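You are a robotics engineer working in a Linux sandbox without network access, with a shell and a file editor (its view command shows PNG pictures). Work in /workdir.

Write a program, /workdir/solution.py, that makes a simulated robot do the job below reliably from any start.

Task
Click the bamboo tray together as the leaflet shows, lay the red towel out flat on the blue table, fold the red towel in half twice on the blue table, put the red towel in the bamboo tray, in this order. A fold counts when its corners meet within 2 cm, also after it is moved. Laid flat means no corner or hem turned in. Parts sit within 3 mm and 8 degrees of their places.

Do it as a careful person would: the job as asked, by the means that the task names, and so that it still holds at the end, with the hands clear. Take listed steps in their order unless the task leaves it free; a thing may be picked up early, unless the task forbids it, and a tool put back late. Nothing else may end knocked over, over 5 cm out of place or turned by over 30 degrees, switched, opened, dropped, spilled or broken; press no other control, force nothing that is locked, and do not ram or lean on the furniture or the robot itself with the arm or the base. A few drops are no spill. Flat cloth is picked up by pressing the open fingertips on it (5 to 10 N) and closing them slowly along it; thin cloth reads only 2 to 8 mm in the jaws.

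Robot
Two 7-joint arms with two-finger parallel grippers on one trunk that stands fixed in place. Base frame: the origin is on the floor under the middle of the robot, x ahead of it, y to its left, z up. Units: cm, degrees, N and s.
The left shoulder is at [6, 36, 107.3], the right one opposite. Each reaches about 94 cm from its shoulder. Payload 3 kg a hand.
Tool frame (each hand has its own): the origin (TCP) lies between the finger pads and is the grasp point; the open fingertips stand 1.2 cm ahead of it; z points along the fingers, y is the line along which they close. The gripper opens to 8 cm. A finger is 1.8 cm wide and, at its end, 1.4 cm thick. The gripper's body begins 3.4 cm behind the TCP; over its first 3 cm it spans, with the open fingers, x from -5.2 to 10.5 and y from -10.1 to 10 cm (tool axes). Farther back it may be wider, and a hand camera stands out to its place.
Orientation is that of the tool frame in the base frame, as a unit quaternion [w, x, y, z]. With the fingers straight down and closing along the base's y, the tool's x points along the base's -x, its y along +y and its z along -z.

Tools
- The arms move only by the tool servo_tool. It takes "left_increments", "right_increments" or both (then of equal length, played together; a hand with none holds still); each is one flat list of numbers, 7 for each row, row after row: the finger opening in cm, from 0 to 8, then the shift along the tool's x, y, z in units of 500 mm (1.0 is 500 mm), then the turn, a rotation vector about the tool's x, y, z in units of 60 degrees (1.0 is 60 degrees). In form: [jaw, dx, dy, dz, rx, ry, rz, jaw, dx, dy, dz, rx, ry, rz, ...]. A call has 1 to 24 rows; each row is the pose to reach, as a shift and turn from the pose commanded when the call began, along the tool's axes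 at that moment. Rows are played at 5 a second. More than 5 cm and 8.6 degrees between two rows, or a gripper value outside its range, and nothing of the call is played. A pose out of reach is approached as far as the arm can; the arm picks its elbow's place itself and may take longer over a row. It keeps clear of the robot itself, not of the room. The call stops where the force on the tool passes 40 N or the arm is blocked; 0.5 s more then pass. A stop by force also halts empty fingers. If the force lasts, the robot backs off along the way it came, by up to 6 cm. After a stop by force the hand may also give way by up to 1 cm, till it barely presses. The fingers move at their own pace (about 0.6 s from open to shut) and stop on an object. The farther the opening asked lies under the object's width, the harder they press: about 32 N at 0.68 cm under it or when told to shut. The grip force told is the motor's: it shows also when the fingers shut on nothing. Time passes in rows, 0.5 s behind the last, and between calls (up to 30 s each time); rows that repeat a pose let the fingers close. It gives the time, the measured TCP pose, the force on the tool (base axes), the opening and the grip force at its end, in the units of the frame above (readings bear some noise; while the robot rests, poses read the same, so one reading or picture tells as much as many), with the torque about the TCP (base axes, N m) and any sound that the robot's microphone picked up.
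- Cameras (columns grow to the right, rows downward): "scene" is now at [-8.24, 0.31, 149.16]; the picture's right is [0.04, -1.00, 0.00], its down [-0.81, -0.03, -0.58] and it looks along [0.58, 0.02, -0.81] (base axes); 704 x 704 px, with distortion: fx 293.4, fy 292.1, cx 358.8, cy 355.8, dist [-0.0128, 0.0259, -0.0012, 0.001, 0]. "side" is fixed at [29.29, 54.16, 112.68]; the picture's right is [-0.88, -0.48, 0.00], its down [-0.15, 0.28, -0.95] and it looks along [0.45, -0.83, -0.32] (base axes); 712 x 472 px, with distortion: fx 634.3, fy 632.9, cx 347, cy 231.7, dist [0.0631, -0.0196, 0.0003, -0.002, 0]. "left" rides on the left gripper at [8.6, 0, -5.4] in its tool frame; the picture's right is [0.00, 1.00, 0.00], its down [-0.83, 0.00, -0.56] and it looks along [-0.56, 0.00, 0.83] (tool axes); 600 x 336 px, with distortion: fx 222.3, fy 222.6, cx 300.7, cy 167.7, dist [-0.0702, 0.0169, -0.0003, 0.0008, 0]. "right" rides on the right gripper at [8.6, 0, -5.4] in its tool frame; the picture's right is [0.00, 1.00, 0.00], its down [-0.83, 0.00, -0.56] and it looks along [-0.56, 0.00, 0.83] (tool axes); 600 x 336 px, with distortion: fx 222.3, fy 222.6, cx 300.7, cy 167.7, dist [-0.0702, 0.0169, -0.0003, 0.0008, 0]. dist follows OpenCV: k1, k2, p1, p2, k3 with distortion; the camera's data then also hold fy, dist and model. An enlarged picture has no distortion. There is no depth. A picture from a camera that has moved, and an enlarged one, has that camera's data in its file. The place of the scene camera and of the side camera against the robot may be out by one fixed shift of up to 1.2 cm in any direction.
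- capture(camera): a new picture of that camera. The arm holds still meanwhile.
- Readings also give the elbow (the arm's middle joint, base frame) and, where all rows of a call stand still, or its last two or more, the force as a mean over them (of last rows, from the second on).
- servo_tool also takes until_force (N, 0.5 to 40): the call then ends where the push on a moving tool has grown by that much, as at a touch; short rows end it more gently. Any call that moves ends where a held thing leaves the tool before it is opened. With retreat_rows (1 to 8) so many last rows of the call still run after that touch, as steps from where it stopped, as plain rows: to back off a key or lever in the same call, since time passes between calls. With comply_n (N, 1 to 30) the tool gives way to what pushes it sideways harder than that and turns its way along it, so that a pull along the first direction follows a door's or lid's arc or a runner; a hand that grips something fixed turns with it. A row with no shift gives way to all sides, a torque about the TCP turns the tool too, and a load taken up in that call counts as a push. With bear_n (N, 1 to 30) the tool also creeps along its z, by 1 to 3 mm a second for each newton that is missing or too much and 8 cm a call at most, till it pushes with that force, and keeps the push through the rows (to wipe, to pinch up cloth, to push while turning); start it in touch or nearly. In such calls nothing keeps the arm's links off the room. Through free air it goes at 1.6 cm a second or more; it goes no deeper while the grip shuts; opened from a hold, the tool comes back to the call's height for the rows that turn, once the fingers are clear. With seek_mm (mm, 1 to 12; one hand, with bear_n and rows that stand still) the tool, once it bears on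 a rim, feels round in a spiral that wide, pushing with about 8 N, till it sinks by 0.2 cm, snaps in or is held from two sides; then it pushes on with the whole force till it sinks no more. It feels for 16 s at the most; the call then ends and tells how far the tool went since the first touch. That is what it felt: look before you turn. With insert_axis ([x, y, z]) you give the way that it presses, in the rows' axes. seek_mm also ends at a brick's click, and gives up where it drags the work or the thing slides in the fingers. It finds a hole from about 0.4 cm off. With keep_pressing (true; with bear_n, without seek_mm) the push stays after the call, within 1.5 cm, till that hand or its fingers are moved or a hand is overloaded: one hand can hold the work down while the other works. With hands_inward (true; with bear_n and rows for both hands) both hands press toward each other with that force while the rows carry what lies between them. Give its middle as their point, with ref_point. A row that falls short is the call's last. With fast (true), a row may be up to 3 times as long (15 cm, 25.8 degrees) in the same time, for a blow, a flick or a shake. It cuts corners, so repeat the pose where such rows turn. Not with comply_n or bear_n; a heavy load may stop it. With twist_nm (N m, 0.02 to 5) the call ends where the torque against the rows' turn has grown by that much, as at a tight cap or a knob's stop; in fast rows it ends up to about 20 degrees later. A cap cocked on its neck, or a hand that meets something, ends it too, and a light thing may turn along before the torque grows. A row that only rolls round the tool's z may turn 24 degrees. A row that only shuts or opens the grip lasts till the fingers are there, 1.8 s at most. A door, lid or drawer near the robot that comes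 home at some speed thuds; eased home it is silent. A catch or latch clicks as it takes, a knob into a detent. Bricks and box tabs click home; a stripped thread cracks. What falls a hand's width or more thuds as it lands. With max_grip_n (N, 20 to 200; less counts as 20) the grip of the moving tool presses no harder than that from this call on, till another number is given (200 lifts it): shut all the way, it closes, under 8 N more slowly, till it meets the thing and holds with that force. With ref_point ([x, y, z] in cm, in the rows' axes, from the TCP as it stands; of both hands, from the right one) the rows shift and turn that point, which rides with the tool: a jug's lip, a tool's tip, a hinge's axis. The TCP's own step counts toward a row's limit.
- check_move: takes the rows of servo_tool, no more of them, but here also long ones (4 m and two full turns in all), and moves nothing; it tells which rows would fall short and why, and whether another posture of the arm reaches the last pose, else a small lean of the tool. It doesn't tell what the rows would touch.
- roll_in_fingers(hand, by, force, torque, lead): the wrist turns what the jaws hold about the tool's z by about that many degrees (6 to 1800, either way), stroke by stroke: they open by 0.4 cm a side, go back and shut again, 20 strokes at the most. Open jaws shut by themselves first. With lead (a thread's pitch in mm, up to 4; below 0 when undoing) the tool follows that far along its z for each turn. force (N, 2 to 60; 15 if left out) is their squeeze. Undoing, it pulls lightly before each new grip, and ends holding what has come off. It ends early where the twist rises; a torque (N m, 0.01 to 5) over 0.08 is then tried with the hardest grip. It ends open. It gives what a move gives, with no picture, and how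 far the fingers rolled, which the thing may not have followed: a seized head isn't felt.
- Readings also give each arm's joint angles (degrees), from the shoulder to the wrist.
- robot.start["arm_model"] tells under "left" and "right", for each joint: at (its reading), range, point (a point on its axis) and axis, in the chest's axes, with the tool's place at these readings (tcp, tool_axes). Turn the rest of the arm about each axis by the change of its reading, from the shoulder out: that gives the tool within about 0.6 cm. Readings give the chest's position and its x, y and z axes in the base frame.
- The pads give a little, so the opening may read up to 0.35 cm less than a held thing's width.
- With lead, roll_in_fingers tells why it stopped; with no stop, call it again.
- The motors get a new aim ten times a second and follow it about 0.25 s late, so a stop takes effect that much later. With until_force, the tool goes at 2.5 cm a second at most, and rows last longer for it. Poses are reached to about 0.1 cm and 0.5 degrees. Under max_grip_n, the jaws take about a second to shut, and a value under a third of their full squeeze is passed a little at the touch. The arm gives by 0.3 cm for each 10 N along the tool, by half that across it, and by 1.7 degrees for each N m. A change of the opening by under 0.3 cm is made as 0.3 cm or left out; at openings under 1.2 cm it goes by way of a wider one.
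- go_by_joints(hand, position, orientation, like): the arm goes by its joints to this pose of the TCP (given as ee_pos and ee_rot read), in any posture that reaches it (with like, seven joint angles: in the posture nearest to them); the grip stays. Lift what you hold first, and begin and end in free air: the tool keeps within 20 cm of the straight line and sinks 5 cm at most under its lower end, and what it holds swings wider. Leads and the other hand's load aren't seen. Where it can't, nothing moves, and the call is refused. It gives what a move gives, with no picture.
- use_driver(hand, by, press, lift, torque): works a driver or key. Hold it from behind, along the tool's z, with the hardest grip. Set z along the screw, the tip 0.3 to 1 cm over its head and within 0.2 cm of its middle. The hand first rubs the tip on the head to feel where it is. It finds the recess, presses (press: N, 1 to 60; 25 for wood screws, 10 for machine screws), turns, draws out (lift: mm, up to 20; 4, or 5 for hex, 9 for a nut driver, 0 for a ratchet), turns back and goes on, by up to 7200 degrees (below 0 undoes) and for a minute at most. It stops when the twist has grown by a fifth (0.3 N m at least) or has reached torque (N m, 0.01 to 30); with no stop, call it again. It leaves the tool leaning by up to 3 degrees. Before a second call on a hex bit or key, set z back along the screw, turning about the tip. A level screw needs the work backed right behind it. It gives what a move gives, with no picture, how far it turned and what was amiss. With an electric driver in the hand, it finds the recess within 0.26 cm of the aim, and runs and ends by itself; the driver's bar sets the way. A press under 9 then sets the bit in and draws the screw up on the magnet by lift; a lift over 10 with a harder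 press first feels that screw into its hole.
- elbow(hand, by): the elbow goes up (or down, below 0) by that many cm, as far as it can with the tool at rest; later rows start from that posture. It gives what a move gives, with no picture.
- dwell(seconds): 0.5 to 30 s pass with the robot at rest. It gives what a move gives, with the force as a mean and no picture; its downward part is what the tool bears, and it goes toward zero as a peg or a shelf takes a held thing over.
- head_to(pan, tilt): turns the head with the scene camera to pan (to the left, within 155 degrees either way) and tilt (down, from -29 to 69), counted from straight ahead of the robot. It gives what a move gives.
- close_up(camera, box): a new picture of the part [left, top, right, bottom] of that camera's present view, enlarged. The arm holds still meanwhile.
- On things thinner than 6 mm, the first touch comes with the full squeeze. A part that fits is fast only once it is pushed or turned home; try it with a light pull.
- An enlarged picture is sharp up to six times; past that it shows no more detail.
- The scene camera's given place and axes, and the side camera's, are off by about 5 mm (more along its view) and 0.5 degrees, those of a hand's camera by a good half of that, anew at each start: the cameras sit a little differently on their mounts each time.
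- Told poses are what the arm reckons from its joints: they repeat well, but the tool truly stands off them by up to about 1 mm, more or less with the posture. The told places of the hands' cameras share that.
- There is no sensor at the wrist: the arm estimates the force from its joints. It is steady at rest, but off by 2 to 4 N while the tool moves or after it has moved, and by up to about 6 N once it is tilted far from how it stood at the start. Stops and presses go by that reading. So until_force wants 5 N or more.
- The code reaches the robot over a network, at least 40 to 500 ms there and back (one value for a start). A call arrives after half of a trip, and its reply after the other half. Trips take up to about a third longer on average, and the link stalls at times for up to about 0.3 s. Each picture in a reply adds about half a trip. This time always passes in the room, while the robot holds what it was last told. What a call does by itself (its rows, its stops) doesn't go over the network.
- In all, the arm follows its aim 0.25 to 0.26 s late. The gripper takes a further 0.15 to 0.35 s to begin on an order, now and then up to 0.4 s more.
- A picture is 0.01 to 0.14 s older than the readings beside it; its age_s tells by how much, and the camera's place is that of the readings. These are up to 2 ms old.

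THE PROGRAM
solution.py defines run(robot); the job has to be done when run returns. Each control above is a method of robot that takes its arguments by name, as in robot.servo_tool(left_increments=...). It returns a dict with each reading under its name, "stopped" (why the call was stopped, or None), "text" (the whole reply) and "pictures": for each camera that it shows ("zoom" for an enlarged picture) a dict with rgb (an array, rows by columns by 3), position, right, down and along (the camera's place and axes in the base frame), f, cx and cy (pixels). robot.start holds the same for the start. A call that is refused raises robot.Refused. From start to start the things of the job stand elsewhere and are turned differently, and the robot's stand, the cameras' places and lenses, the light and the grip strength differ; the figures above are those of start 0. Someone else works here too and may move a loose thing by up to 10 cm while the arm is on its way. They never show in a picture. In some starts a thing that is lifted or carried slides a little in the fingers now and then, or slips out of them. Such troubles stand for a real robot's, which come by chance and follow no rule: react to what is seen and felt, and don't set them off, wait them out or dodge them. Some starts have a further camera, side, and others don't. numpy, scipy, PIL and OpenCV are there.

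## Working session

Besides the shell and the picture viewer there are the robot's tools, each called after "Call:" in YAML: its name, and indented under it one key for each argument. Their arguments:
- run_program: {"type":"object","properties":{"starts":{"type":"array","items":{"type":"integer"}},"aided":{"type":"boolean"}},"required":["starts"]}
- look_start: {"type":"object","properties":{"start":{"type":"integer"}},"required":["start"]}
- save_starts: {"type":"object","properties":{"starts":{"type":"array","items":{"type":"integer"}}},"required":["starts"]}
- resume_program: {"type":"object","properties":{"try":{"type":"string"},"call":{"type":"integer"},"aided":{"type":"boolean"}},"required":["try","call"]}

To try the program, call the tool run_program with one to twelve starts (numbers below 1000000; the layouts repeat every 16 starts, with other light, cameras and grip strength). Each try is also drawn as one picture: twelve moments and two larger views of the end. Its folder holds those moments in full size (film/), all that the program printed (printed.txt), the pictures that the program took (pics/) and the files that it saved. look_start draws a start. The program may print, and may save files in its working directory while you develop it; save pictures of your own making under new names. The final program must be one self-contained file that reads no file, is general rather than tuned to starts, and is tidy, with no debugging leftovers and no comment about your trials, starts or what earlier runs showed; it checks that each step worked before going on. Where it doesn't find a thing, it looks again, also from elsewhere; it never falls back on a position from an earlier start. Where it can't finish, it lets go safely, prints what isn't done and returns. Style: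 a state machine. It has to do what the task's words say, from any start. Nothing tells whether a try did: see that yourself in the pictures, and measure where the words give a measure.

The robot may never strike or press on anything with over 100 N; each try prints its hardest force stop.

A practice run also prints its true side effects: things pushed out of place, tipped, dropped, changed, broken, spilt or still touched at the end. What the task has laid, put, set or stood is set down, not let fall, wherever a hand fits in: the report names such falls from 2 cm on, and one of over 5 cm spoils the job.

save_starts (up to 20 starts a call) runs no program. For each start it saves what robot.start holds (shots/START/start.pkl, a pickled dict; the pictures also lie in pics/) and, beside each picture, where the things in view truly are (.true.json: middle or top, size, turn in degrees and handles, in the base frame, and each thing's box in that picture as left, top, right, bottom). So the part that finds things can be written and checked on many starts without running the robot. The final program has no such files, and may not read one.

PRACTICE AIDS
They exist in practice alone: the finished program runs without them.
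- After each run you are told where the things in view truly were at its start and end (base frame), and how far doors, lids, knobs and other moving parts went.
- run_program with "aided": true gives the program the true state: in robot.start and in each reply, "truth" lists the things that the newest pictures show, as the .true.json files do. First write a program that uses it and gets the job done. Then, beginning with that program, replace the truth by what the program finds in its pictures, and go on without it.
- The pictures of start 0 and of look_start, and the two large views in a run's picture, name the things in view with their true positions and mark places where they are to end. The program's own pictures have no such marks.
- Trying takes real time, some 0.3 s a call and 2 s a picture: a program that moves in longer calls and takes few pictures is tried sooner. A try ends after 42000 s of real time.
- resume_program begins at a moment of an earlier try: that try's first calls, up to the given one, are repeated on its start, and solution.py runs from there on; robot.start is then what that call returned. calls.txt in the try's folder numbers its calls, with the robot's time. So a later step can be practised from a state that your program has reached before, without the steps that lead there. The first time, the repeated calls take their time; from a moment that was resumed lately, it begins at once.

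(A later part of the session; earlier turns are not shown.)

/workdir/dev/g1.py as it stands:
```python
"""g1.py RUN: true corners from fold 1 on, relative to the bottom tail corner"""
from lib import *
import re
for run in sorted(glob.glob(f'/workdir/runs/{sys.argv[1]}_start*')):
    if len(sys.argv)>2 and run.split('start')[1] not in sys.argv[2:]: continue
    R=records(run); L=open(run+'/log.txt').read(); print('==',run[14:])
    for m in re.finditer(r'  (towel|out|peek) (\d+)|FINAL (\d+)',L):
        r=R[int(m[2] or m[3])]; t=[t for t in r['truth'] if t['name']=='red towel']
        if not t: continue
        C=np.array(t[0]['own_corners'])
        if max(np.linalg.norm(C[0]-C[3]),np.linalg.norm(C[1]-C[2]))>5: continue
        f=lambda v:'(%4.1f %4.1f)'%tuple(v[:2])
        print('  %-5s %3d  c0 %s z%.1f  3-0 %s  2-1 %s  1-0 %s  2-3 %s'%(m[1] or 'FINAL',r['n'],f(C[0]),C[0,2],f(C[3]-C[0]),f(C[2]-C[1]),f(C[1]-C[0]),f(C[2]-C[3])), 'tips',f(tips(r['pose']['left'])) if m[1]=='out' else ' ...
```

Call:
run_program:
  starts: [369,372,373,374,375,376,377,378,379,380,381,383]
  aided: true

```text
start 369: the program ran to its end; ended at 462 s after 235 calls; force stops 0; side effects: none; picture: runs/039_start369/film.png
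truly, at the start (base frame, cm): bamboo tray middle [58.2, -40.5, 75.7], turned 73.0 degrees; back board middle [66.3, -9.3, 76.7], turned -92.0 degrees; name block middle [56.6, -13.0, 76.1], turned -89.0 degrees; black side rail middle [74.2, -6.9, 74.8], turned 10.0 degrees; black side rail middle [40.4, -14.1, 75.7], turned -119.0 degrees; red towel middle [53.7, 18.4, 74.1], its own corners [[31.8, -3.6, 74.1], [66.9, -8.9, 74.1], [75.3, 39.5, 74.1], [40.2, 45.7, 74.1]], 100% lying open; blue table top [66.5, -5.0, 74.0], turned -90.0 degrees; bamboo tray top [58.2, -40.5, 74.6], turned 73.0 degrees
truly, at the end (base frame, cm): bamboo tray middle [50.0, -32.3, 75.7], turned -1.0 degrees; back board middle [50.2, -16.9, 77.2], turned 179.0 degrees; name block middle [49.9, -47.7, 76.7], turned -180.0 degrees; black side rail middle [38.3, -32.1, 78.2], turned 179.0 degrees; black side rail middle [61.7, -32.4, 78.2], turned 179.0 degrees; red towel middle [49.0, -32.4, 75.1], its own corners [[39.8, -20.4, 74.7], [42.1, -20.3, 74.9], [42.1, -20.3, 74.7], [40.3, -20.2, 74.9]], 27% lying open; blue table top [66.5, -5.0, 74.0], turned -90.0 degrees; bamboo tray top [50.0, -32.3, 74.6], turned -1.0 degrees
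pick: what the hand held has slipped out of it

start 372: the program ran to its end; ended at 587 s after 285 calls; force stops 0; side effects: none; picture: runs/039_start372/film.png
truly, at the start (base frame, cm): bamboo tray middle [60.2, -40.1, 75.7], turned 30.0 degrees; back board middle [67.3, -5.2, 76.6], turned -83.0 degrees; name block middle [72.2, -3.0, 76.1], turned -103.0 degrees; black side rail middle [46.3, -0.1, 74.8], turned -93.0 degrees; black side rail middle [57.2, -9.5, 74.8], turned 180.0 degrees; red towel middle [59.0, 20.1, 75.9], its own corners [[49.6, 30.2, 76.2], [51.1, 10.4, 74.1], [70.0, 12.7, 74.5], [70.1, 26.8, 74.1]], 23% lying open; blue table top [71.5, 0.0, 74.0], turned -90.0 degrees; bamboo tray top [60.2, -40.1, 74.6], turned 30.0 degrees; leaflet middle [92.3, 0.7, 87.3], turned -95.0 degrees
truly, at the end (base frame, cm): bamboo tray middle [50.1, -27.9, 75.7], turned -1.0 degrees; back board middle [50.3, -12.5, 77.2], turned 180.0 degrees; name block middle [49.9, -43.3, 76.7], turned 180.0 degrees; black side rail middle [38.4, -27.7, 78.2], turned 179.0 degrees; black side rail middle [61.8, -28.0, 78.2], turned -1.0 degrees; red towel middle [48.9, -27.8, 75.0], its own corners [[40.2, -15.8, 74.7], [40.8, -15.8, 75.4], [40.6, -16.6, 75.3], [40.2, -16.7, 74.9]], 26% lying open; blue table top [71.5, 0.0, 74.0], turned -90.0 degrees; bamboo tray top [50.1, -27.9, 74.6], turned -1.0 degrees

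start 373: the program ran to its end; ended at 551 s after 260 calls; force stops 0; side effects: none; picture: runs/039_start373/film.png
truly, at the start (base frame, cm): bamboo tray middle [57.3, -37.8, 75.7], turned 75.0 degrees; back board middle [73.8, -6.5, 76.6], turned -96.0 degrees; name block middle [67.5, -9.2, 76.1], turned -56.0 degrees; black side rail middle [49.1, -0.9, 74.8], turned -136.0 degrees; black side rail middle [54.4, -14.7, 74.8], turned 115.0 degrees; red towel middle [57.6, 24.2, 74.1], its own corners [[47.7, -5.0, 75.8], [81.3, 4.8, 75.2], [67.5, 52.7, 74.1], [33.5, 42.6, 73.8]], 100% lying open; blue table top [71.5, 0.0, 74.0], turned -90.0 degrees; bamboo tray top [57.3, -37.8, 74.6], turned 75.0 degrees; leaflet middle [91.1, 0.8, 87.3], turned -85.0 degrees
truly, at the end (base frame, cm): bamboo tray middle [50.0, -28.4, 75.7], turned -1.0 degrees; back board middle [50.3, -13.0, 77.2], turned 179.0 degrees; name block middle [49.9, -43.8, 76.7], turned 180.0 degrees; black side rail middle [61.7, -28.6, 78.2], turned -1.0 degrees; black side rail middle [38.3, -28.2, 78.2], turned 179.0 degrees; red towel middle [48.5, -28.2, 75.1], its own corners [[40.1, -16.1, 75.0], [41.1, -16.1, 74.8], [41.0, -16.2, 74.7], [40.8, -16.1, 75.2]], 27% lying open; blue table top [71.5, 0.0, 74.0], turned -90.0 degrees; bamboo tray top [50.0, -28.4, 74.6], turned -1.0 degrees
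stow: the hands do not get through with the towel

start 374: the program ran to its end; ended at 582 s after 294 calls; force stops 0; side effects: none; picture: runs/039_start374/film.png
truly, at the start (base frame, cm): bamboo tray middle [71.5, -47.8, 75.7], turned 87.0 degrees; back board middle [75.6, -14.5, 76.6], turned -64.0 degrees; name block middle [59.4, -23.1, 76.1], turned -168.0 degrees; black side rail middle [68.0, 1.6, 74.8], turned -95.0 degrees; black side rail middle [59.7, -13.1, 74.8], turned 65.0 degrees; red towel middle [64.0, 15.1, 75.9], its own corners [[54.6, 25.2, 76.2], [56.1, 5.4, 74.1], [75.0, 7.8, 74.5], [75.1, 21.8, 74.1]], 23% lying open; blue table top [76.5, -5.0, 74.0], turned -90.0 degrees; bamboo tray top [71.5, -47.8, 74.6], turned 87.0 degrees; leaflet middle [92.9, 1.9, 87.3], turned -83.0 degrees
truly, at the end (base frame, cm): bamboo tray middle [55.4, -24.5, 75.7], turned 0.0 degrees; back board middle [55.5, -9.1, 77.2], turned 180.0 degrees; name block middle [55.5, -40.0, 76.7], turned 180.0 degrees; black side rail middle [67.1, -24.5, 78.2], turned 0.0 degrees; black side rail middle [43.7, -24.5, 78.2], turned 180.0 degrees; red towel middle [52.8, -25.1, 75.2], its own corners [[44.6, -12.6, 74.7], [45.8, -13.2, 75.2], [45.0, -13.8, 75.3], [44.7, -13.4, 75.0]], 26% lying open; blue table top [76.5, -5.0, 74.0], turned -90.0 degrees; bamboo tray top [55.4, -24.5, 74.6], turned 0.0 degrees

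start 375: the program ran to its end; ended at 571 s after 294 calls; force stops 0; side effects: none; picture: runs/039_start375/film.png
truly, at the start (base frame, cm): bamboo tray middle [56.5, -39.9, 75.7], turned 6.0 degrees; back board middle [71.9, -5.4, 76.6], turned -70.0 degrees; name block middle [62.8, -3.0, 76.1], turned 10.0 degrees; black side rail middle [57.9, -12.3, 74.8], turned -43.0 degrees; black side rail middle [48.9, 0.1, 74.8], turned -88.0 degrees; red towel middle [59.0, 15.1, 75.9], its own corners [[49.6, 25.2, 76.2], [51.1, 5.4, 74.1], [70.0, 7.7, 74.5], [70.1, 21.8, 74.1]], 23% lying open; blue table top [71.5, -5.0, 74.0], turned -90.0 degrees; bamboo tray top [56.5, -39.9, 74.6], turned 6.0 degrees
truly, at the end (base frame, cm): bamboo tray middle [50.2, -28.6, 75.7], turned -1.0 degrees; back board middle [50.5, -13.2, 77.2], turned 179.0 degrees; name block middle [49.9, -44.0, 76.7], turned -1.0 degrees; black side rail middle [61.9, -28.8, 78.2], turned 179.0 degrees; black side rail middle [38.5, -28.3, 78.2], turned 179.0 degrees; red towel middle [48.5, -28.4, 75.1], its own corners [[40.0, -16.5, 74.7], [40.9, -16.3, 75.2], [39.7, -17.1, 75.1], [40.5, -16.7, 74.9]], 26% lying open; blue table top [71.5, -5.0, 74.0], turned -90.0 degrees; bamboo tray top [50.2, -28.6, 74.6], turned -1.0 degrees
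stand_up: what the hand held has slipped out of it

start 376: the program ran to its end; ended at 571 s after 270 calls; force stops 2, the hardest at 60 N; side effects: none; picture: runs/039_start376/film.png
truly, at the start (base frame, cm): bamboo tray middle [63.9, -48.0, 75.7], turned -11.0 degrees; back board middle [70.4, -19.0, 76.6], turned -84.0 degrees; name block middle [79.3, -24.4, 76.1], turned 34.0 degrees; black side rail middle [43.3, -19.8, 74.8], turned 38.0 degrees; black side rail middle [61.4, -16.3, 74.8], turned 142.0 degrees; red towel middle [60.0, 10.5, 74.1], its own corners [[48.7, -18.4, 74.1], [82.8, -10.2, 74.1], [71.3, 38.5, 74.1], [36.9, 30.1, 74.1]], 100% lying open; blue table top [71.5, -15.0, 74.0], turned -90.0 degrees; bamboo tray top [63.9, -48.0, 74.6], turned -11.0 degrees; leaflet middle [95.4, -20.0, 87.3], turned -90.0 degrees
truly, at the end (base frame, cm): bamboo tray middle [49.9, -28.6, 75.7], turned 0.0 degrees; back board middle [50.0, -13.2, 77.2], turned 0.0 degrees; name block middle [49.9, -44.0, 76.7], turned 0.0 degrees; black side rail middle [38.2, -28.5, 78.2], turned 0.0 degrees; black side rail middle [61.6, -28.6, 78.2], turned 0.0 degrees; red towel middle [48.5, -28.7, 75.1], its own corners [[39.8, -16.5, 75.0], [41.2, -16.6, 74.9], [41.4, -16.8, 74.7], [40.6, -16.6, 75.2]], 27% lying open; blue table top [71.5, -15.0, 74.0], turned -90.0 degrees; bamboo tray top [49.9, -28.6, 74.6], turned 0.0 degrees

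start 377: the program ran to its end; ended at 847 s after 386 calls; force stops 0; side effects: none; picture: runs/039_start377/film.png
truly, at the start (base frame, cm): bamboo tray middle [68.0, -25.5, 75.7], turned -90.0 degrees; back board middle [76.1, 1.4, 76.6], turned -78.0 degrees; name block middle [71.3, -9.1, 76.1], turned -176.0 degrees; black side rail middle [64.1, 10.3, 74.8], turned 99.0 degrees; black side rail middle [51.6, -5.8, 75.7], turned -83.0 degrees; red towel middle [64.0, 25.0, 75.9], its own corners [[54.7, 35.1, 76.2], [56.1, 15.4, 74.1], [75.0, 17.7, 74.5], [75.1, 31.8, 74.1]], 23% lying open; blue table top [76.5, 5.0, 74.0], turned -90.0 degrees; bamboo tray top [68.0, -25.5, 74.6], turned -90.0 degrees
truly, at the end (base frame, cm): bamboo tray middle [54.9, -42.4, 75.7], turned -179.0 degrees; back board middle [55.3, -57.8, 77.2], turned -178.0 degrees; name block middle [54.6, -27.0, 76.7], turned -179.0 degrees; black side rail middle [43.2, -42.7, 78.2], turned 1.0 degrees; black side rail middle [66.6, -42.1, 78.2], turned -179.0 degrees; red towel middle [51.5, 8.4, 74.5], its own corners [[42.5, 20.1, 74.4], [43.0, 20.2, 74.9], [42.7, 19.3, 74.8], [42.6, 19.4, 74.5]], 26% lying open; blue table top [76.5, 5.0, 74.0], turned -90.0 degrees; bamboo tray top [54.9, -42.4, 74.6], turned -179.0 degrees; leaflet middle [91.2, 11.1, 87.3], turned -93.0 degrees
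stand_up: what the hand held has slipped out of it

start 378: the program ran to its end; ended at 808 s after 346 calls; force stops 0; side effects: none; picture: runs/039_start378/film.png
truly, at the start (base frame, cm): bamboo tray middle [61.8, -47.8, 75.7], turned 172.0 degrees; back board middle [72.8, -8.7, 76.6], turned -81.0 degrees; name block middle [80.6, -15.3, 76.1], turned 27.0 degrees; black side rail middle [53.4, -20.7, 74.8], turned -115.0 degrees; black side rail middle [58.3, -5.4, 74.8], turned 95.0 degrees; red towel middle [64.0, 10.1, 75.9], its own corners [[54.6, 20.2, 76.2], [56.1, 0.4, 74.1], [75.0, 2.7, 74.5], [75.1, 16.8, 74.1]], 23% lying open; blue table top [76.5, -10.0, 74.0], turned -90.0 degrees; bamboo tray top [61.8, -47.8, 74.6], turned 172.0 degrees
truly, at the end (base frame, cm): bamboo tray middle [54.9, -47.4, 75.7], turned 180.0 degrees; back board middle [54.8, -62.8, 77.2], turned -180.0 degrees; name block middle [55.0, -32.0, 76.7], turned -1.0 degrees; black side rail middle [66.6, -47.5, 78.2], turned 180.0 degrees; black side rail middle [43.2, -47.3, 78.2], turned 0.0 degrees; red towel middle [60.1, 1.1, 74.3], its own corners [[74.2, 26.2, 74.1], [45.2, 25.2, 74.3], [45.6, -23.6, 74.2], [76.4, -22.2, 74.1]], 86% lying open; blue table top [76.5, -10.0, 74.0], turned -90.0 degrees; bamboo tray top [54.9, -47.4, 74.6], turned 180.0 degrees; leaflet middle [96.5, -12.2, 87.3], turned -92.0 degrees
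spread: the towel does not come up in the fingers

start 379: the program ran to its end; ended at 615 s after 278 calls; force stops 0; side effects: none; picture: runs/039_start379/film.png
truly, at the start (base frame, cm): bamboo tray middle [62.7, -31.3, 75.7], turned 179.0 degrees; back board middle [76.5, 0.2, 76.6], turned -80.0 degrees; name block middle [84.3, -12.3, 76.1], turned 156.0 degrees; black side rail middle [63.3, -7.7, 74.8], turned -103.0 degrees; black side rail middle [58.7, 2.6, 74.8], turned -69.0 degrees; red towel middle [64.0, 20.1, 75.9], its own corners [[54.6, 30.2, 76.2], [56.1, 10.4, 74.1], [75.0, 12.7, 74.5], [75.1, 26.8, 74.1]], 23% lying open; blue table top [76.5, 0.0, 74.0], turned -90.0 degrees; bamboo tray top [62.7, -31.3, 74.6], turned 179.0 degrees
truly, at the end (base frame, cm): bamboo tray middle [54.9, -24.1, 75.7], turned -180.0 degrees; back board middle [55.0, -39.5, 77.2], turned -179.0 degrees; name block middle [54.8, -8.7, 76.7], turned 180.0 degrees; black side rail middle [43.2, -24.2, 78.2], turned -180.0 degrees; black side rail middle [66.6, -24.0, 78.2], turned -180.0 degrees; red towel middle [53.7, -24.0, 75.1], its own corners [[44.8, -12.6, 74.7], [45.9, -11.9, 75.4], [44.8, -12.6, 75.2], [45.2, -12.7, 74.9]], 27% lying open; blue table top [76.5, 0.0, 74.0], turned -90.0 degrees; bamboo tray top [54.9, -24.1, 74.6], turned -180.0 degrees

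start 380: the program ran to its end; ended at 500 s after 252 calls; force stops 0; side effects: none; picture: runs/039_start380/film.png
truly, at the start (base frame, cm): bamboo tray middle [65.8, -38.8, 75.7], turned 168.0 degrees; back board middle [78.6, -11.7, 76.6], turned -56.0 degrees; name block middle [48.2, 6.2, 76.1], turned -33.0 degrees; black side rail middle [64.0, 1.1, 74.8], turned 69.0 degrees; black side rail middle [62.1, -9.8, 74.8], turned -104.0 degrees; red towel middle [65.4, 23.8, 74.2], its own corners [[56.3, -5.3, 74.1], [89.8, 4.9, 74.1], [74.6, 52.5, 74.1], [40.9, 41.7, 74.1]], 100% lying open; blue table top [76.5, 0.0, 74.0], turned -90.0 degrees; bamboo tray top [65.8, -38.8, 74.6], turned 168.0 degrees
truly, at the end (base frame, cm): bamboo tray middle [54.9, -25.6, 75.7], turned -179.0 degrees; back board middle [55.1, -41.0, 77.2], turned 1.0 degrees; name block middle [54.8, -10.2, 76.7], turned 0.0 degrees; black side rail middle [66.6, -25.5, 78.2], turned 1.0 degrees; black side rail middle [43.2, -25.7, 78.2], turned -179.0 degrees; red towel middle [53.5, -25.6, 75.1], its own corners [[44.5, -13.6, 74.7], [46.1, -13.7, 74.9], [46.2, -13.7, 74.7], [45.4, -13.4, 75.2]], 27% lying open; blue table top [76.5, 0.0, 74.0], turned -90.0 degrees; bamboo tray top [54.9, -25.6, 74.6], turned -179.0 degrees

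start 381: the program ran to its end; ended at 712 s after 333 calls; force stops 0; side effects: none; picture: runs/039_start381/film.png
truly, at the start (base frame, cm): bamboo tray middle [68.3, -33.5, 75.7], turned -17.0 degrees; back board middle [77.5, -0.6, 76.6], turned -86.0 degrees; name block middle [74.1, 3.6, 76.1], turned 92.0 degrees; black side rail middle [56.3, 10.6, 74.8], turned -84.0 degrees; black side rail middle [56.9, -6.3, 74.8], turned -111.0 degrees; red towel middle [64.0, 25.1, 75.9], its own corners [[54.6, 35.2, 76.2], [56.1, 15.4, 74.1], [75.0, 17.8, 74.5], [75.1, 31.8, 74.1]], 23% lying open; blue table top [76.5, 5.0, 74.0], turned -90.0 degrees; bamboo tray top [68.3, -33.5, 74.6], turned -17.0 degrees
truly, at the end (base frame, cm): bamboo tray middle [55.0, -24.4, 75.7], turned -1.0 degrees; back board middle [55.2, -9.0, 77.2], turned 0.0 degrees; name block middle [54.9, -39.8, 76.7], turned 0.0 degrees; black side rail middle [43.3, -24.3, 78.2], turned 179.0 degrees; black side rail middle [66.7, -24.6, 78.2], turned 179.0 degrees; red towel middle [54.0, -24.5, 75.1], its own corners [[45.2, -12.6, 74.7], [46.5, -12.5, 75.2], [45.4, -13.1, 75.2], [45.4, -13.1, 74.9]], 26% lying open; blue table top [76.5, 5.0, 74.0], turned -90.0 degrees; bamboo tray top [55.0, -24.4, 74.6], turned -1.0 degrees
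align: what the hand held has slipped out of it
stand_up: what the hand held has slipped out of it

start 383: the program ran to its end; ended at 582 s after 291 calls; force stops 0; side effects: none; picture: runs/039_start383/film.png
truly, at the start (base frame, cm): bamboo tray middle [67.3, -50.4, 75.7], turned -105.0 degrees; back board middle [76.5, -15.4, 76.6], turned -115.0 degrees; name block middle [62.4, -28.2, 76.1], turned 123.0 degrees; black side rail middle [52.8, -10.1, 74.8], turned 79.0 degrees; black side rail middle [48.9, -25.7, 74.8], turned 131.0 degrees; red towel middle [64.0, 5.1, 75.9], its own corners [[54.6, 15.2, 76.2], [56.1, -4.6, 74.1], [75.0, -2.3, 74.5], [75.1, 11.8, 74.1]], 23% lying open; blue table top [76.5, -15.0, 74.0], turned -90.0 degrees; bamboo tray top [67.3, -50.4, 74.6], turned -105.0 degrees; leaflet middle [97.0, -10.8, 87.3], turned -89.0 degrees
truly, at the end (base frame, cm): bamboo tray middle [54.8, -24.0, 75.7], turned -179.0 degrees; back board middle [55.0, -39.5, 77.2], turned -179.0 degrees; name block middle [54.6, -8.6, 76.7], turned -180.0 degrees; black side rail middle [66.5, -23.9, 78.2], turned 1.0 degrees; black side rail middle [43.1, -24.2, 78.2], turned -179.0 degrees; red towel middle [53.7, -24.3, 75.1], its own corners [[44.7, -12.5, 74.7], [46.0, -12.2, 75.2], [45.2, -12.8, 75.3], [45.0, -13.0, 74.9]], 26% lying open; blue table top [76.5, -15.0, 74.0], turned -90.0 degrees; bamboo tray top [54.8, -24.0, 74.6], turned -179.0 degrees
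```

```bash
cd /workdir/dev; python3 g1.py 039 369 373 376 380; grep -l CAPPED ../runs/039_*/log.txt
```

```text
== 039_start369
  towel  38  c0 (32.1 11.4) z74.1  3-0 ( 0.7  0.4)  2-1 ( 0.6 -0.3)  1-0 (35.5  0.8)  2-3 (35.4  0.1) tips 
  towel  39  c0 (28.3 11.6) z73.3  3-0 ( 0.5  0.4)  2-1 ( 0.6 -0.3)  1-0 (35.4 -0.1)  2-3 (35.5 -0.8) tips 
  out    40  c0 (58.4 10.7) z90.8  3-0 ( 0.1  0.5)  2-1 ( 0.0  0.1)  1-0 (-24.4  1.9)  2-3 (-24.5  1.5) tips (58.9 10.0)
  out    41  c0 (50.1 10.8) z91.0  3-0 ( 0.2  0.5)  2-1 ( 0.0  0.1)  1-0 (-16.1  1.8)  2-3 (-16.3  1.4) tips (51.0 10.1)
  towel  42  c0 (31.8 12.4) z74.1  3-0 ( 0.4  0.4)  2-1 ( 0.0  0.1)  1-0 ( 2.1  0.2)  2-3 ( 1.7 -0.1) tips 
  towel  43  c0 (28.0 12.5) z73.9  3-0 ( 0.4  0.4)  2-1 ( 0.1  0.1)  1-0 ( 2.1  0.2)  2-3 ( 1.8 -0.1) tips 
  towel  47  c0 (28.0 12.5) z73.9  3-0 ( 0.4  0.4)  2-1 ( 0.1  0.1)  1-0 ( 2.1  0.2)  2-3 ( 1.8 -0.1) tips 
  towel  49  c0 (39.8 -20.4) z74.7  3-0 ( 0.5  0.2)  2-1 ( 0.0  0.0)  1-0 ( 2.3  0.1)  2-3 ( 1.8 -0.1) tips 
  FINAL  50  c0 (39.8 -20.4) z74.7  3-0 ( 0.5  0.2)  2-1 ( 0.0  0.0)  1-0 ( 2.3  0.1)  2-3 ( 1.8 -0.1) tips 
== 039_start373
  towel  42  c0 (37.0 15.3) z74.1  3-0 ( 0.8  0.3)  2-1 ( 0.7 -0.3)  1-0 (35.6  0.2)  2-3 (35.5 -0.4) tips 
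  towel  43  c0 (33.2 15.5) z73.3  3-0 ( 0.6  0.3)  2-1 ( 0.7 -0.4)  1-0 (35.4 -0.5)  2-3 (35.5 -1.2) tips 
  out    44  c0 (63.6 14.9) z90.7  3-0 ( 0.2  0.3)  2-1 (-0.1 -0.1)  1-0 (-24.5  1.5)  2-3 (-24.8  1.1) tips (64.1 13.6)
  out    45  c0 (55.6 15.1) z91.2  3-0 ( 0.2  0.2)  2-1 (-0.2 -0.1)  1-0 (-16.4  1.3)  2-3 (-16.8  1.0) tips (56.4 13.8)
  towel  46  c0 (37.2 16.4) z74.1  3-0 ( 0.5  0.2)  2-1 (-0.1 -0.1)  1-0 ( 1.5  0.0)  2-3 ( 0.9 -0.3) tips 
  towel  47  c0 (32.9 16.4) z73.9  3-0 ( 0.5  0.1)  2-1 (-0.1 -0.2)  1-0 ( 1.6  0.0)  2-3 ( 1.0 -0.3) tips 
  towel  51  c0 (32.9 16.4) z73.9  3-0 ( 0.5  0.1)  2-1 (-0.1 -0.2)  1-0 ( 1.6  0.0)  2-3 ( 1.0 -0.3) tips 
  towel  53  c0 (40.1 -16.1) z75.0  3-0 ( 0.7  0.0)  2-1 (-0.1 -0.1)  1-0 ( 1.0  0.0)  2-3 ( 0.2 -0.1) tips 
  FINAL  54  c0 (40.1 -16.1) z75.0  3-0 ( 0.7  0.0)  2-1 (-0.1 -0.1)  1-0 ( 1.0  0.0)  2-3 ( 0.2 -0.1) tips 
== 039_start376
  towel  43  c0 (36.9 15.1) z74.1  3-0 ( 0.8  0.2)  2-1 ( 0.7 -0.4)  1-0 (35.5  0.5)  2-3 (35.4 -0.1) tips 
  towel  44  c0 (33.0 15.4) z73.2  3-0 ( 0.6  0.1)  2-1 ( 0.7 -0.4)  1-0 (35.4 -0.2)  2-3 (35.5 -0.7) tips 
  out    45  c0 (63.5 14.8) z90.7  3-0 ( 0.2  0.0)  2-1 (-0.1 -0.1)  1-0 (-24.3  1.1)  2-3 (-24.6  1.0) tips (64.0 13.4)
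  out    46  c0 (55.8 14.7) z91.1  3-0 ( 0.1  0.0)  2-1 (-0.1 -0.1)  1-0 (-16.6  1.2)  2-3 (-16.8  1.1) tips (56.6 13.3)
  towel  47  c0 (37.1 16.0) z74.1  3-0 ( 0.6  0.1)  2-1 (-0.1 -0.1)  1-0 ( 1.7 -0.1)  2-3 ( 1.0 -0.3) tips 
  towel  48  c0 (32.7 16.0) z73.6  3-0 ( 0.5  0.1)  2-1 (-0.2 -0.2)  1-0 ( 1.7 -0.1)  2-3 ( 1.0 -0.4) tips 
  towel  52  c0 (32.7 16.0) z73.6  3-0 ( 0.5  0.1)  2-1 (-0.2 -0.2)  1-0 ( 1.7 -0.1)  2-3 ( 1.0 -0.4) tips 
  towel  54  c0 (39.8 -16.5) z75.0  3-0 ( 0.8 -0.1)  2-1 ( 0.2 -0.2)  1-0 ( 1.4 -0.1)  2-3 ( 0.8 -0.2) tips 
  FINAL  55  c0 (39.8 -16.5) z75.0  3-0 ( 0.8 -0.1)  2-1 ( 0.2 -0.2)  1-0 ( 1.4 -0.1)  2-3 ( 0.8 -0.2) tips 
== 039_start380
  towel  41  c0 (42.0 18.6) z74.1  3-0 ( 0.9  0.4)  2-1 ( 0.8 -0.3)  1-0 (35.6  0.4)  2-3 (35.5 -0.3) tips 
  towel  42  c0 (38.1 18.7) z73.2  3-0 ( 0.7  0.3)  2-1 ( 0.8 -0.4)  1-0 (35.4 -0.2)  2-3 (35.5 -0.9) tips 
  out    43  c0 (68.5 18.2) z90.7  3-0 ( 0.2  0.4)  2-1 (-0.3 -0.1)  1-0 (-24.2  1.0)  2-3 (-24.7  0.5) tips (69.0 16.8)
  out    44  c0 (60.4 18.0) z91.2  3-0 ( 0.2  0.4)  2-1 (-0.3 -0.1)  1-0 (-16.1  1.2)  2-3 (-16.6  0.7) tips (61.2 16.6)
  towel  45  c0 (42.0 19.2) z74.1  3-0 ( 0.8  0.4)  2-1 (-0.2 -0.1)  1-0 ( 2.0  0.0)  2-3 ( 1.0 -0.5) tips 
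  towel  46  c0 (37.7 19.3) z73.7  3-0 ( 0.6  0.3)  2-1 (-0.3 -0.1)  1-0 ( 1.9  0.0)  2-3 ( 1.0 -0.4) tips 
  towel  50  c0 (37.7 19.3) z73.7  3-0 ( 0.6  0.3)  2-1 (-0.3 -0.1)  1-0 ( 1.9  0.0)  2-3 ( 1.0 -0.4) tips 
  towel  52  c0 (44.5 -13.6) z74.7  3-0 ( 0.9  0.2)  2-1 ( 0.1  0.0)  1-0 ( 1.6 -0.1)  2-3 ( 0.8 -0.3) tips 
  FINAL  53  c0 (44.5 -13.6) z74.7  3-0 ( 0.9  0.2)  2-1 ( 0.1  0.0)  1-0 ( 1.6 -0.1)  2-3 ( 0.8 -0.3) tips 
../runs/039_start377/log.txt
../runs/039_start378/log.txt
```

```bash
cd /workdir; grep -n "!" runs/039_start376/log.txt | cut -c1-420; grep -n "== stand_up\|== fold\|== stow\|== insert" runs/039_start376/log.txt; echo; sed -n '/CLOTH/,$p' runs/039_start377/log.txt | grep "==\|slack\|TROUBLE\|  towel\|lay " | cut -c1-170
```

```text
7:  29.3      ! joints [] [] [('left', [34.99, 49.94, 108.06], [-4, -45, -19, 155, -15, 69, -12]), ('right', [34.96, -50.03, 107.99], [-26, -42, 1, 156, 0, 67, -26])]
31:  85.1      ! joints [] [] [('left', [34.99, 49.94, 108.06], [-4, -45, -19, 155, -15, 69, -12]), ('right', [35.0, -49.96, 108.02], [-26, -42, 0, 156, 0, 67, -26])]
54: 136.6      ! joints [] [] [('left', [34.98, 49.97, 108.03], [-4, -45, -19, 155, -15, 69, -12]), ('right', [35.03, -50.04, 108.01], [-26, -42, 0, 156, 0, 67, -26])]
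77: 219.4      ! {'bear_n': 22} ['heard: snap'] [] 
79: 222.7      ! {} [] [('right', array([0.82, 0.11]))] [('right', [52.28, -45.7, 86.56], [-74, 19, 59, 141, -33, 33, -66])]
82: 230.4      ! joints [] [] [('left', [34.98, 50.09, 107.92], [-7, -44, -17, 155, -12, 68, -15]), ('right', [35.02, -49.99, 107.94], [-26, -42, 0, 156, 0, 67, -26])]
119: 320.8      ! {'bear_n': 22} ['heard: snap'] [] 
121: 324.2      ! {} [] [('right', array([1.25, 0.11]))] [('right', [75.35, -50.88, 86.04], [-25, 43, 16, 88, -15, 50, -81])]
124: 329.8      ! joints [] [] [('left', [34.94, 49.96, 108.0], [-13, -43, -11, 155, -8, 68, -18]), ('right', [34.99, -49.98, 107.96], [-26, -42, 0, 155, 0, 67, -26])]
130: 354.5      ! joints [] [] [('left', [34.94, 49.96, 108.01], [-13, -43, -11, 155, -8, 68, -18]), ('right', [34.98, -49.97, 108.02], [-26, -42, 0, 155, 0, 67, -26])]
136: 364.4      ! {} ['stopped in row 4 (left hand): the force on the tool passed its limit at 59 N (the readings are from after the '] [('left', array([ 3.81, 12.81])), ('right', array([11.35, 13.04]))] [('left', [40.56, 40.29, 75.41], [-6, 19, 0, 161, 1, 0, 5]), ('right', [50.47, -3.31, 75.43], [12, 37, 22, 122, -31, 26, 45])]
143: 382.7      ! {} ['stopped in row 16 (left hand): the force on the tool passed its limit at 60 N (the readings are from after the'] [] 
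150: 390.4      ! joints [] [] [('left', [67.94, 36.09, 100.0], [-2, 16, 2, 108, -1, 56, 0]), ('right', [35.05, -49.98, 108.06], [-18, -43, -7, 155, -5, 67, -21])]
160: 441.4      ! joints [] [] [('left', [34.99, 49.87, 108.08], [-11, -43, -13, 155, -10, 68, -17]), ('right', [35.02, -50.0, 107.93], [-26, -42, 0, 156, 0, 67, -26])]
165: 448.6      ! joints [] [] [('left', [32.84, 13.93, 87.11], [34, -9, 12, 167, -112, 31, 62]), ('right', [32.87, -6.48, 87.15], [-31, -48, 90, 163, -58, -9, 37])]
166: 451.2      ! joints [] [] [('left', [32.84, 13.93, 87.12], [34, -9, 12, 167, -112, 31, 62]), ('right', [32.88, -6.43, 87.13], [21, -1, 34, 158, -99, 35, 57])]
176: 500.8      ! joints [] [] [('left', [35.06, 50.05, 107.93], [-26, -42, 0, 155, 0, 67, -26]), ('right', [35.0, -49.93, 108.08], [20, -55, -39, 153, -32, 77, 4])]
185: 527.7      ! joints [] [] [('left', [35.05, 50.02, 107.97], [-26, -42, 0, 155, 0, 67, -26]), ('right', [35.02, -50.01, 107.95], [-26, -42, 0, 156, 0, 67, -26])]
192: 537.0      ! joints [] [] [('left', [32.88, 14.07, 87.16], [35, -9, 10, 167, -112, 31, 62]), ('right', [32.87, -6.32, 87.18], [-33, -44, 89, 159, -77, -4, 53])]
193: 539.6      ! joints [] [] [('left', [32.88, 14.08, 87.15], [35, -9, 10, 167, -112, 31, 62]), ('right', [32.86, -6.27, 87.16], [20, -1, 35, 158, -100, 35, 58])]
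196: 570.0      ! joints [] [] [('left', [34.81, 49.89, 108.04], [19, -55, -38, 154, -31, 76, 3]), ('right', [35.04, -49.96, 108.0], [-26, -42, 0, 156, 0, 67, -26])]
25:  61.0 == insert 0 0
48: 115.4 == insert 1 0
66: 153.4 == stand_up 2 0
73: 193.1 == insert 2 0
108: 271.9 == stand_up 3 0
115: 309.3 == insert 3 0
148: 386.6 == fold 4 0
164: 441.4 == fold_again 4 1
180: 500.8 == stow 4 2
189: 527.7 == stow 4 2

 339.7   towel 44 0.23 [19.79 19.85 17.22 15.77] [ 6.19  1.81 11.94 15.12] 0.69
 339.7 == spread 4 0
 392.9   towel 47 0.71 [34.39 40.14 32.52 30.28] [2.19 5.88 0.5  0.81] 1.56
 392.9 == draw_to_edge 4 0
 408.0   towel 48 0.71 [33.26 40.25 34.5  31.25] [5.5  3.62 4.75 1.31] 1.44
 408.0 == lay_out 4 0
 430.0   lay Hold([59.7 -9.5 75.2] way 0 span 30.6 (0, 180) lean [-28.  -0. -20.  -0.]) [-0. -1. -0.]
 453.2   towel 49 1.00 [48.27 33.75 48.25 35.25] [1.31 7.56 5.62 2.75] 0.34
 453.2   slack [ 0.61  0.14  0.15  0.38 -0.36 -0.36] 0 1
 453.2 == fold 4 0
 486.1   towel 50 0.52 [23.55 36.01 24.   34.75] [9.25 3.5  2.81 2.38] 0.56
 486.1 == draw_to_edge 4 1
 500.5   towel 51 0.52 [23.55 36.26 24.25 34.5 ] [8.31 4.12 2.75 3.38] 0.45
 500.5 == fold_again 4 1
 541.8   towel 54 0.31 [23.26 20.16 24.63 21.38] [5.62 2.88 0.81 1.06] 0.55
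 541.8 == spread 4 0
 583.1   towel 57 0.58 [33.6  36.   26.31 28.09] [ 1.19 21.38  5.56  3.25] 2.46
 583.1 == spread 4 0
 627.1   towel 59 0.59 [30.79 33.11 36.76 29.79] [0.38 6.06 8.25 3.25] 2.41
 627.1 == draw_to_edge 4 0
 641.7   towel 60 0.59 [29.5  34.12 35.95 30.28] [0.25 7.5  7.75 2.88] 2.78
 641.7 == spread 4 0
 689.5   towel 62 0.74 [34.77 35.06 31.92 39.51] [ 3.12  3.69  3.   10.12] 2.45
 689.5 == draw_to_edge 4 0
 702.8   towel 63 0.74 [34.26 34.25 31.98 40.58] [4.44 3.94 2.12 8.94] 2.34
 702.8 == lay_out 4 0
 726.9   lay Hold([59.7 -9.5 75.2] way 0 span 30.9 (0, 180) lean [-28.  -0. -20.  -0.]) [-0. -1. -0.]
 752.6   towel 64 1.01 [49.   34.25 48.75 35.  ] [0.44 3.5  4.19 1.25] 0.69
 752.6   slack [ 0.4  -0.1  -0.11  0.15 -0.35 -0.11] 0 1
 752.6 == fold 4 0
 792.1   towel 65 0.51 [24.55 36.25 24.51 34.25] [2.62 0.12 4.12 0.75] 0.65
 792.1 == draw_to_edge 4 1
 807.0   towel 66 0.52 [24.77 36.51 24.26 34.75] [3.69 0.06 2.81 0.19] 0.83
 807.0 == fold_again 4 1
```

```bash
cd /workdir/dev; python3 g1.py 039 372 374 375 377 379 381 | cut -c1-125 | grep -v FINAL; grep -n "front edge\|  out\|clamped" ../runs/039_start369/log.txt ../runs/039_start379/log.txt| cut -c18-200
```

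```text
== 039_start372
  towel  40  c0 (74.5 15.0) z74.4  3-0 (-1.2 -0.3)  2-1 (-0.8 -1.0)  1-0 (-35.3  0.6)  2-3 (-34.9 -0.1) tips 
  towel  41  c0 (69.8 15.9) z74.4  3-0 (-1.2 -0.4)  2-1 (-0.7 -1.1)  1-0 (-35.5 -0.3)  2-3 (-35.0 -1.0) tips 
  out    42  c0 (38.9 16.9) z74.1  3-0 ( 0.4 -0.9)  2-1 (-0.1 -0.9)  1-0 (25.0 -1.9)  2-3 (24.5 -1.9) tips (64.2 13.6)
  out    43  c0 (38.4 16.8) z74.1  3-0 ( 0.4 -0.8)  2-1 (-0.1 -0.9)  1-0 (17.5 -0.4)  2-3 (17.0 -0.5) tips (56.6 15.0)
  towel  44  c0 (37.4 16.8) z74.1  3-0 ( 0.4 -0.8)  2-1 (-0.3 -0.8)  1-0 ( 0.5  0.0)  2-3 (-0.2  0.0) tips 
  towel  45  c0 (33.6 17.0) z72.8  3-0 (-0.1 -0.8)  2-1 (-0.4 -0.8)  1-0 ( 0.0  0.0)  2-3 (-0.3  0.0) tips 
  towel  49  c0 (33.6 17.0) z72.8  3-0 (-0.1 -0.8)  2-1 (-0.4 -0.8)  1-0 ( 0.0  0.0)  2-3 (-0.3  0.0) tips 
  towel  51  c0 (40.2 -15.8) z74.7  3-0 ( 0.0 -0.9)  2-1 (-0.2 -0.8)  1-0 ( 0.6  0.0)  2-3 ( 0.4  0.1) tips 
== 039_start374
  towel  42  c0 (79.1 18.8) z74.2  3-0 (-1.2  0.2)  2-1 (-0.7 -0.8)  1-0 (-35.3  0.5)  2-3 (-34.8 -0.5) tips 
  towel  43  c0 (75.0 19.1) z74.3  3-0 (-0.7 -0.2)  2-1 (-0.4 -0.9)  1-0 (-35.4  0.3)  2-3 (-35.1 -0.4) tips 
  out    44  c0 (44.0 20.1) z74.1  3-0 ( 0.3 -0.5)  2-1 (-0.1 -0.7)  1-0 (25.3 -1.4)  2-3 (24.9 -1.6) tips (69.7 17.8)
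  out    45  c0 (44.0 20.1) z74.1  3-0 ( 0.3 -0.5)  2-1 (-0.1 -0.6)  1-0 (17.8 -1.1)  2-3 (17.4 -1.2) tips (62.5 18.2)
  towel  46  c0 (43.4 20.0) z74.1  3-0 ( 0.3 -0.5)  2-1 (-0.4 -0.7)  1-0 ( 0.7 -0.3)  2-3 ( 0.0 -0.5) tips 
  towel  47  c0 (38.3 20.0) z73.0  3-0 ( 0.0 -0.5)  2-1 (-0.5 -0.7)  1-0 ( 0.4 -0.3)  2-3 (-0.1 -0.5) tips 
  towel  51  c0 (38.3 20.0) z73.0  3-0 ( 0.0 -0.5)  2-1 (-0.5 -0.7)  1-0 ( 0.4 -0.3)  2-3 (-0.1 -0.5) tips 
  towel  53  c0 (44.6 -12.6) z74.7  3-0 ( 0.1 -0.8)  2-1 (-0.8 -0.6)  1-0 ( 1.2 -0.6)  2-3 ( 0.3 -0.4) tips 
== 039_start375
  towel  43  c0 (74.7 14.5) z74.4  3-0 (-1.4  0.6)  2-1 (-1.1 -0.6)  1-0 (-35.4  1.3)  2-3 (-35.1  0.1) tips 
  towel  44  c0 (70.2 15.3) z74.4  3-0 (-1.3  0.5)  2-1 (-1.1 -0.6)  1-0 (-35.5  0.5)  2-3 (-35.3 -0.6) tips 
  out    45  c0 (38.8 16.6) z74.2  3-0 ( 0.8  0.0)  2-1 (-0.2 -0.7)  1-0 (25.3 -1.5)  2-3 (24.3 -2.2) tips (64.4 13.6)
  out    46  c0 (38.8 16.6) z74.2  3-0 ( 0.7  0.0)  2-1 (-0.3 -0.7)  1-0 (17.7 -0.7)  2-3 (16.7 -1.4) tips (57.0 14.4)
  towel  47  c0 (38.7 16.6) z74.1  3-0 ( 0.7  0.0)  2-1 (-1.1 -0.6)  1-0 ( 0.7  0.1)  2-3 (-1.1 -0.5) tips 
  towel  48  c0 (33.5 16.4) z73.2  3-0 ( 0.5  0.1)  2-1 (-1.1 -0.6)  1-0 ( 0.5  0.1)  2-3 (-1.1 -0.6) tips 
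  towel  52  c0 (33.5 16.4) z73.2  3-0 ( 0.5  0.1)  2-1 (-1.1 -0.6)  1-0 ( 0.5  0.1)  2-3 (-1.1 -0.6) tips 
  towel  54  c0 (40.0 -16.5) z74.7  3-0 ( 0.5 -0.2)  2-1 (-1.2 -0.8)  1-0 ( 0.9  0.2)  2-3 (-0.8 -0.4) tips 
== 039_start377
  towel  50  c0 (79.5 18.5) z74.1  3-0 (-2.4  0.4)  2-1 (-1.6 -1.1)  1-0 (-35.3  0.3)  2-3 (-34.5 -1.2) tips 
  towel  51  c0 (75.4 18.7) z74.1  3-0 (-2.1  0.2)  2-1 (-1.4 -1.2)  1-0 (-35.4  0.2)  2-3 (-34.7 -1.2) tips 
  out    52  c0 (42.9 19.1) z74.5  3-0 ( 1.5 -0.4)  2-1 (-0.3 -1.3)  1-0 (26.2 -0.6)  2-3 (24.4 -1.5) tips (69.2 16.8)
  out    53  c0 (42.3 19.0) z74.5  3-0 ( 1.4 -0.3)  2-1 (-0.4 -1.4)  1-0 (18.0  0.7)  2-3 (16.2 -0.4) tips (60.7 18.0)
  towel  54  c0 (41.7 18.9) z74.5  3-0 ( 1.4 -0.2)  2-1 ( 1.0 -1.9)  1-0 (-4.2 -2.5)  2-3 (-4.6 -4.2) tips 
  towel  65  c0 (78.9 19.1) z74.2  3-0 (-0.7 -0.5)  2-1 (-0.5 -1.0)  1-0 (-35.1  0.1)  2-3 (-34.9 -0.4) tips 
  towel  66  c0 (74.3 19.9) z74.2  3-0 (-0.6 -0.5)  2-1 (-0.5 -1.0)  1-0 (-35.3 -0.9)  2-3 (-35.2 -1.4) tips 
  out    67  c0 (44.2 20.3) z74.5  3-0 ( 0.1 -0.6)  2-1 (-0.1 -0.8)  1-0 (24.6 -1.8)  2-3 (24.4 -2.0) tips (69.1 17.0)
  out    68  c0 (43.5 20.3) z74.5  3-0 ( 0.2 -0.6)  2-1 ( 0.0 -0.9)  1-0 (17.3 -0.2)  2-3 (17.1 -0.5) tips (61.5 18.6)
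== 039_start379
  towel  40  c0 (79.3 18.3) z74.4  3-0 (-1.1  0.3)  2-1 (-1.0 -0.5)  1-0 (-35.2  0.8)  2-3 (-35.1  0.0) tips 
  towel  41  c0 (75.0 18.8) z74.4  3-0 (-1.1  0.3)  2-1 (-1.0 -0.5)  1-0 (-35.3  0.3)  2-3 (-35.2 -0.5) tips 
  out    42  c0 (43.5 20.1) z74.1  3-0 ( 0.9  0.1)  2-1 (-0.1 -0.5)  1-0 (25.3 -1.1)  2-3 (24.3 -1.7) tips (69.0 17.1)
  out    43  c0 (43.2 20.1) z74.1  3-0 ( 0.8  0.1)  2-1 (-0.3 -0.5)  1-0 (17.7  0.2)  2-3 (16.6 -0.4) tips (61.3 18.4)
  towel  44  c0 (43.0 20.1) z74.1  3-0 ( 0.8  0.1)  2-1 (-1.2 -0.6)  1-0 ( 1.1  0.7)  2-3 (-0.9  0.0) tips 
  towel  45  c0 (38.4 20.0) z73.1  3-0 ( 0.6  0.2)  2-1 (-1.2 -0.6)  1-0 ( 0.9  0.8)  2-3 (-0.9  0.0) tips 
  towel  49  c0 (38.4 20.0) z73.1  3-0 ( 0.6  0.2)  2-1 (-1.2 -0.6)  1-0 ( 0.9  0.8)  2-3 (-0.9  0.0) tips 
  towel  51  c0 (44.8 -12.6) z74.7  3-0 ( 0.4 -0.1)  2-1 (-1.1 -0.7)  1-0 ( 1.1  0.7)  2-3 (-0.4  0.1) tips 
== 039_start381
  towel  48  c0 (79.5 18.8) z74.3  3-0 (-1.0 -0.1)  2-1 (-1.0 -0.4)  1-0 (-35.2  0.0)  2-3 (-35.2 -0.3) tips 
  towel  49  c0 (75.1 19.0) z74.3  3-0 (-1.0 -0.1)  2-1 (-0.9 -0.4)  1-0 (-35.4 -0.2)  2-3 (-35.3 -0.5) tips 
  out    50  c0 (44.1 20.4) z74.1  3-0 ( 0.5 -0.3)  2-1 (-0.2 -0.5)  1-0 (25.0 -2.1)  2-3 (24.3 -2.3) tips (69.3 17.0)
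  out    51  c0 (43.7 20.4) z74.1  3-0 ( 0.5 -0.3)  2-1 (-0.2 -0.5)  1-0 (17.6 -0.8)  2-3 (16.9 -1.0) tips (61.7 18.3)
  towel  52  c0 (43.4 20.4) z74.1  3-0 ( 0.5 -0.3)  2-1 (-1.1 -0.5)  1-0 ( 0.9  0.0)  2-3 (-0.7 -0.2) tips 
  towel  53  c0 (38.8 20.4) z73.0  3-0 ( 0.1 -0.3)  2-1 (-1.1 -0.5)  1-0 ( 0.6  0.0)  2-3 (-0.6 -0.2) tips 
  towel  57  c0 (38.8 20.4) z73.0  3-0 ( 0.1 -0.3)  2-1 (-1.1 -0.5)  1-0 ( 0.6  0.0)  2-3 (-0.6 -0.2) tips 
  towel  59  c0 (45.2 -12.6) z74.7  3-0 ( 0.2 -0.5)  2-1 (-1.1 -0.6)  1-0 ( 1.3  0.1)  2-3 ( 0.0  0.0) tips 
369/log.txt:124: 321.1   front edge [32.4  12.25 74.  ] [ 33.23 -12.48  74.  ] depth [36.33 36.47] front 30.23
369/log.txt:130: 334.2   front edge [28.24 12.25 74.  ] [ 28.65 -12.52  74.  ] depth [36.33 36.47] front 30.23
369/log.txt:134: 352.1   clamped [(0.32, array([-2. , -1.4,  6.1])), (0.35, array([ 4. , -2.1,  5.7]))] [30.38  9.89 74.79]
369/log.txt:135: 362.9   out 40 2.50 [58.93 10.01 88.1 ] tail [33.46 12.88 74.  ] [ 32.04 -12.    74.  ] [58.4, 10.7, 90.8, 34.0, 12.6, 74.3, 34.0, 12.7, 74.1, 58.5, 11.2, 90.6] 90.80
369/log.txt:136: 364.6   out 41 2.50 [51.04 10.05 88.43] tail [33.4  12.86 74.  ] [ 32.02 -12.    74.  ] [50.1, 10.8, 91.0, 34.0, 12.6, 74.3, 34.0, 12.7, 74.1, 50.3, 11.3, 90.9] 91.00
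369/log.txt:140: 383.5   front edge [31.76 13.09 74.  ] [ 31.84 -12.02  74.  ] depth [19.22 18.3 ] front 30.23
369/log.txt:147: 400.2   front edge [27.76 13.16 74.  ] [ 27.68 -11.84  74.  ] depth [19.22 18.3 ] front 30.23
369/log.txt:155: 422.6   front edge [27.76 13.16 74.  ] [ 27.71 -11.84  74.  ] depth [19.22 18.3 ] front 30.23
369/log.txt:161: 440.1   clamped [(0.48, array([ 3. , -1.3, 10.2])), (0.55, array([ 3.4, -2.5,  7.2]))] [30.37 10.86 74.88]
379/log.txt:118: 367.3   front edge [49.34 25.25 74.  ] [40.84 -8.75 74.  ] depth None front 40.34
379/log.txt:125: 383.9   front edge [38.14 20.36 74.  ] [ 38.01 -15.33  74.  ] depth None front 40.34
379/log.txt:129: 400.4   clamped [(0.2, array([-0.7,  1.8, -0.8])), (0.2, array([-0.8, -1.9, -2. ]))] [40.41 18.05 74.57]
379/log.txt:145: 470.6   front edge [42.95 19.25 74.  ] [42.59 -5.25 74.  ] depth [36.91 36.83] front 40.34
379/log.txt:151: 485.3   front edge [38.61 19.25 74.  ] [38.46 -5.38 74.  ] depth [36.91 36.83] front 40.34
379/log.txt:155: 503.0   clamped [(0.29, array([2.4, 3.3, 8.4])), (0.29, array([-0.3, -4.4,  3.9]))] [40.58 16.82 74.97]
379/log.txt:156: 514.5   out 42 2.50 [69.03 17.15 87.93] tail [43.62 20.25 74.  ] [43.61 -4.25 74.  ] [43.5, 20.1, 74.1, 68.8, 19.0, 89.3, 68.7, 18.5, 89.9, 44.4, 20.2, 74.3] 89.90 0.
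379/log.txt:157: 516.7   out 43 2.50 [61.29 18.41 88.51] tail [43.43 20.28 74.  ] [43.71 -4.19 74.  ] [43.2, 20.1, 74.1, 60.9, 20.3, 89.8, 60.6, 19.8, 90.4, 44.0, 20.2, 74.3] 90.40 0.
379/log.txt:160: 530.0   front edge [42.82 21.   74.  ] [43.09 -4.25 74.  ] depth [19.27 18.55] front 40.34
379/log.txt:166: 543.6   front edge [37.84 21.   74.  ] [37.95 -4.2  74.  ] depth [19.27 18.55] front 40.34
379/log.txt:174: 570.9   front edge [37.9  20.98 74.  ] [37.98 -4.2  74.  ] depth [19.27 18.55] front 40.34
379/log.txt:180: 590.1   clamped [(0.52, array([2. , 3.5, 8.3])), (0.49, array([ 2.1, -4.3,  9.4]))] [40.61 18.61 74.93]
```

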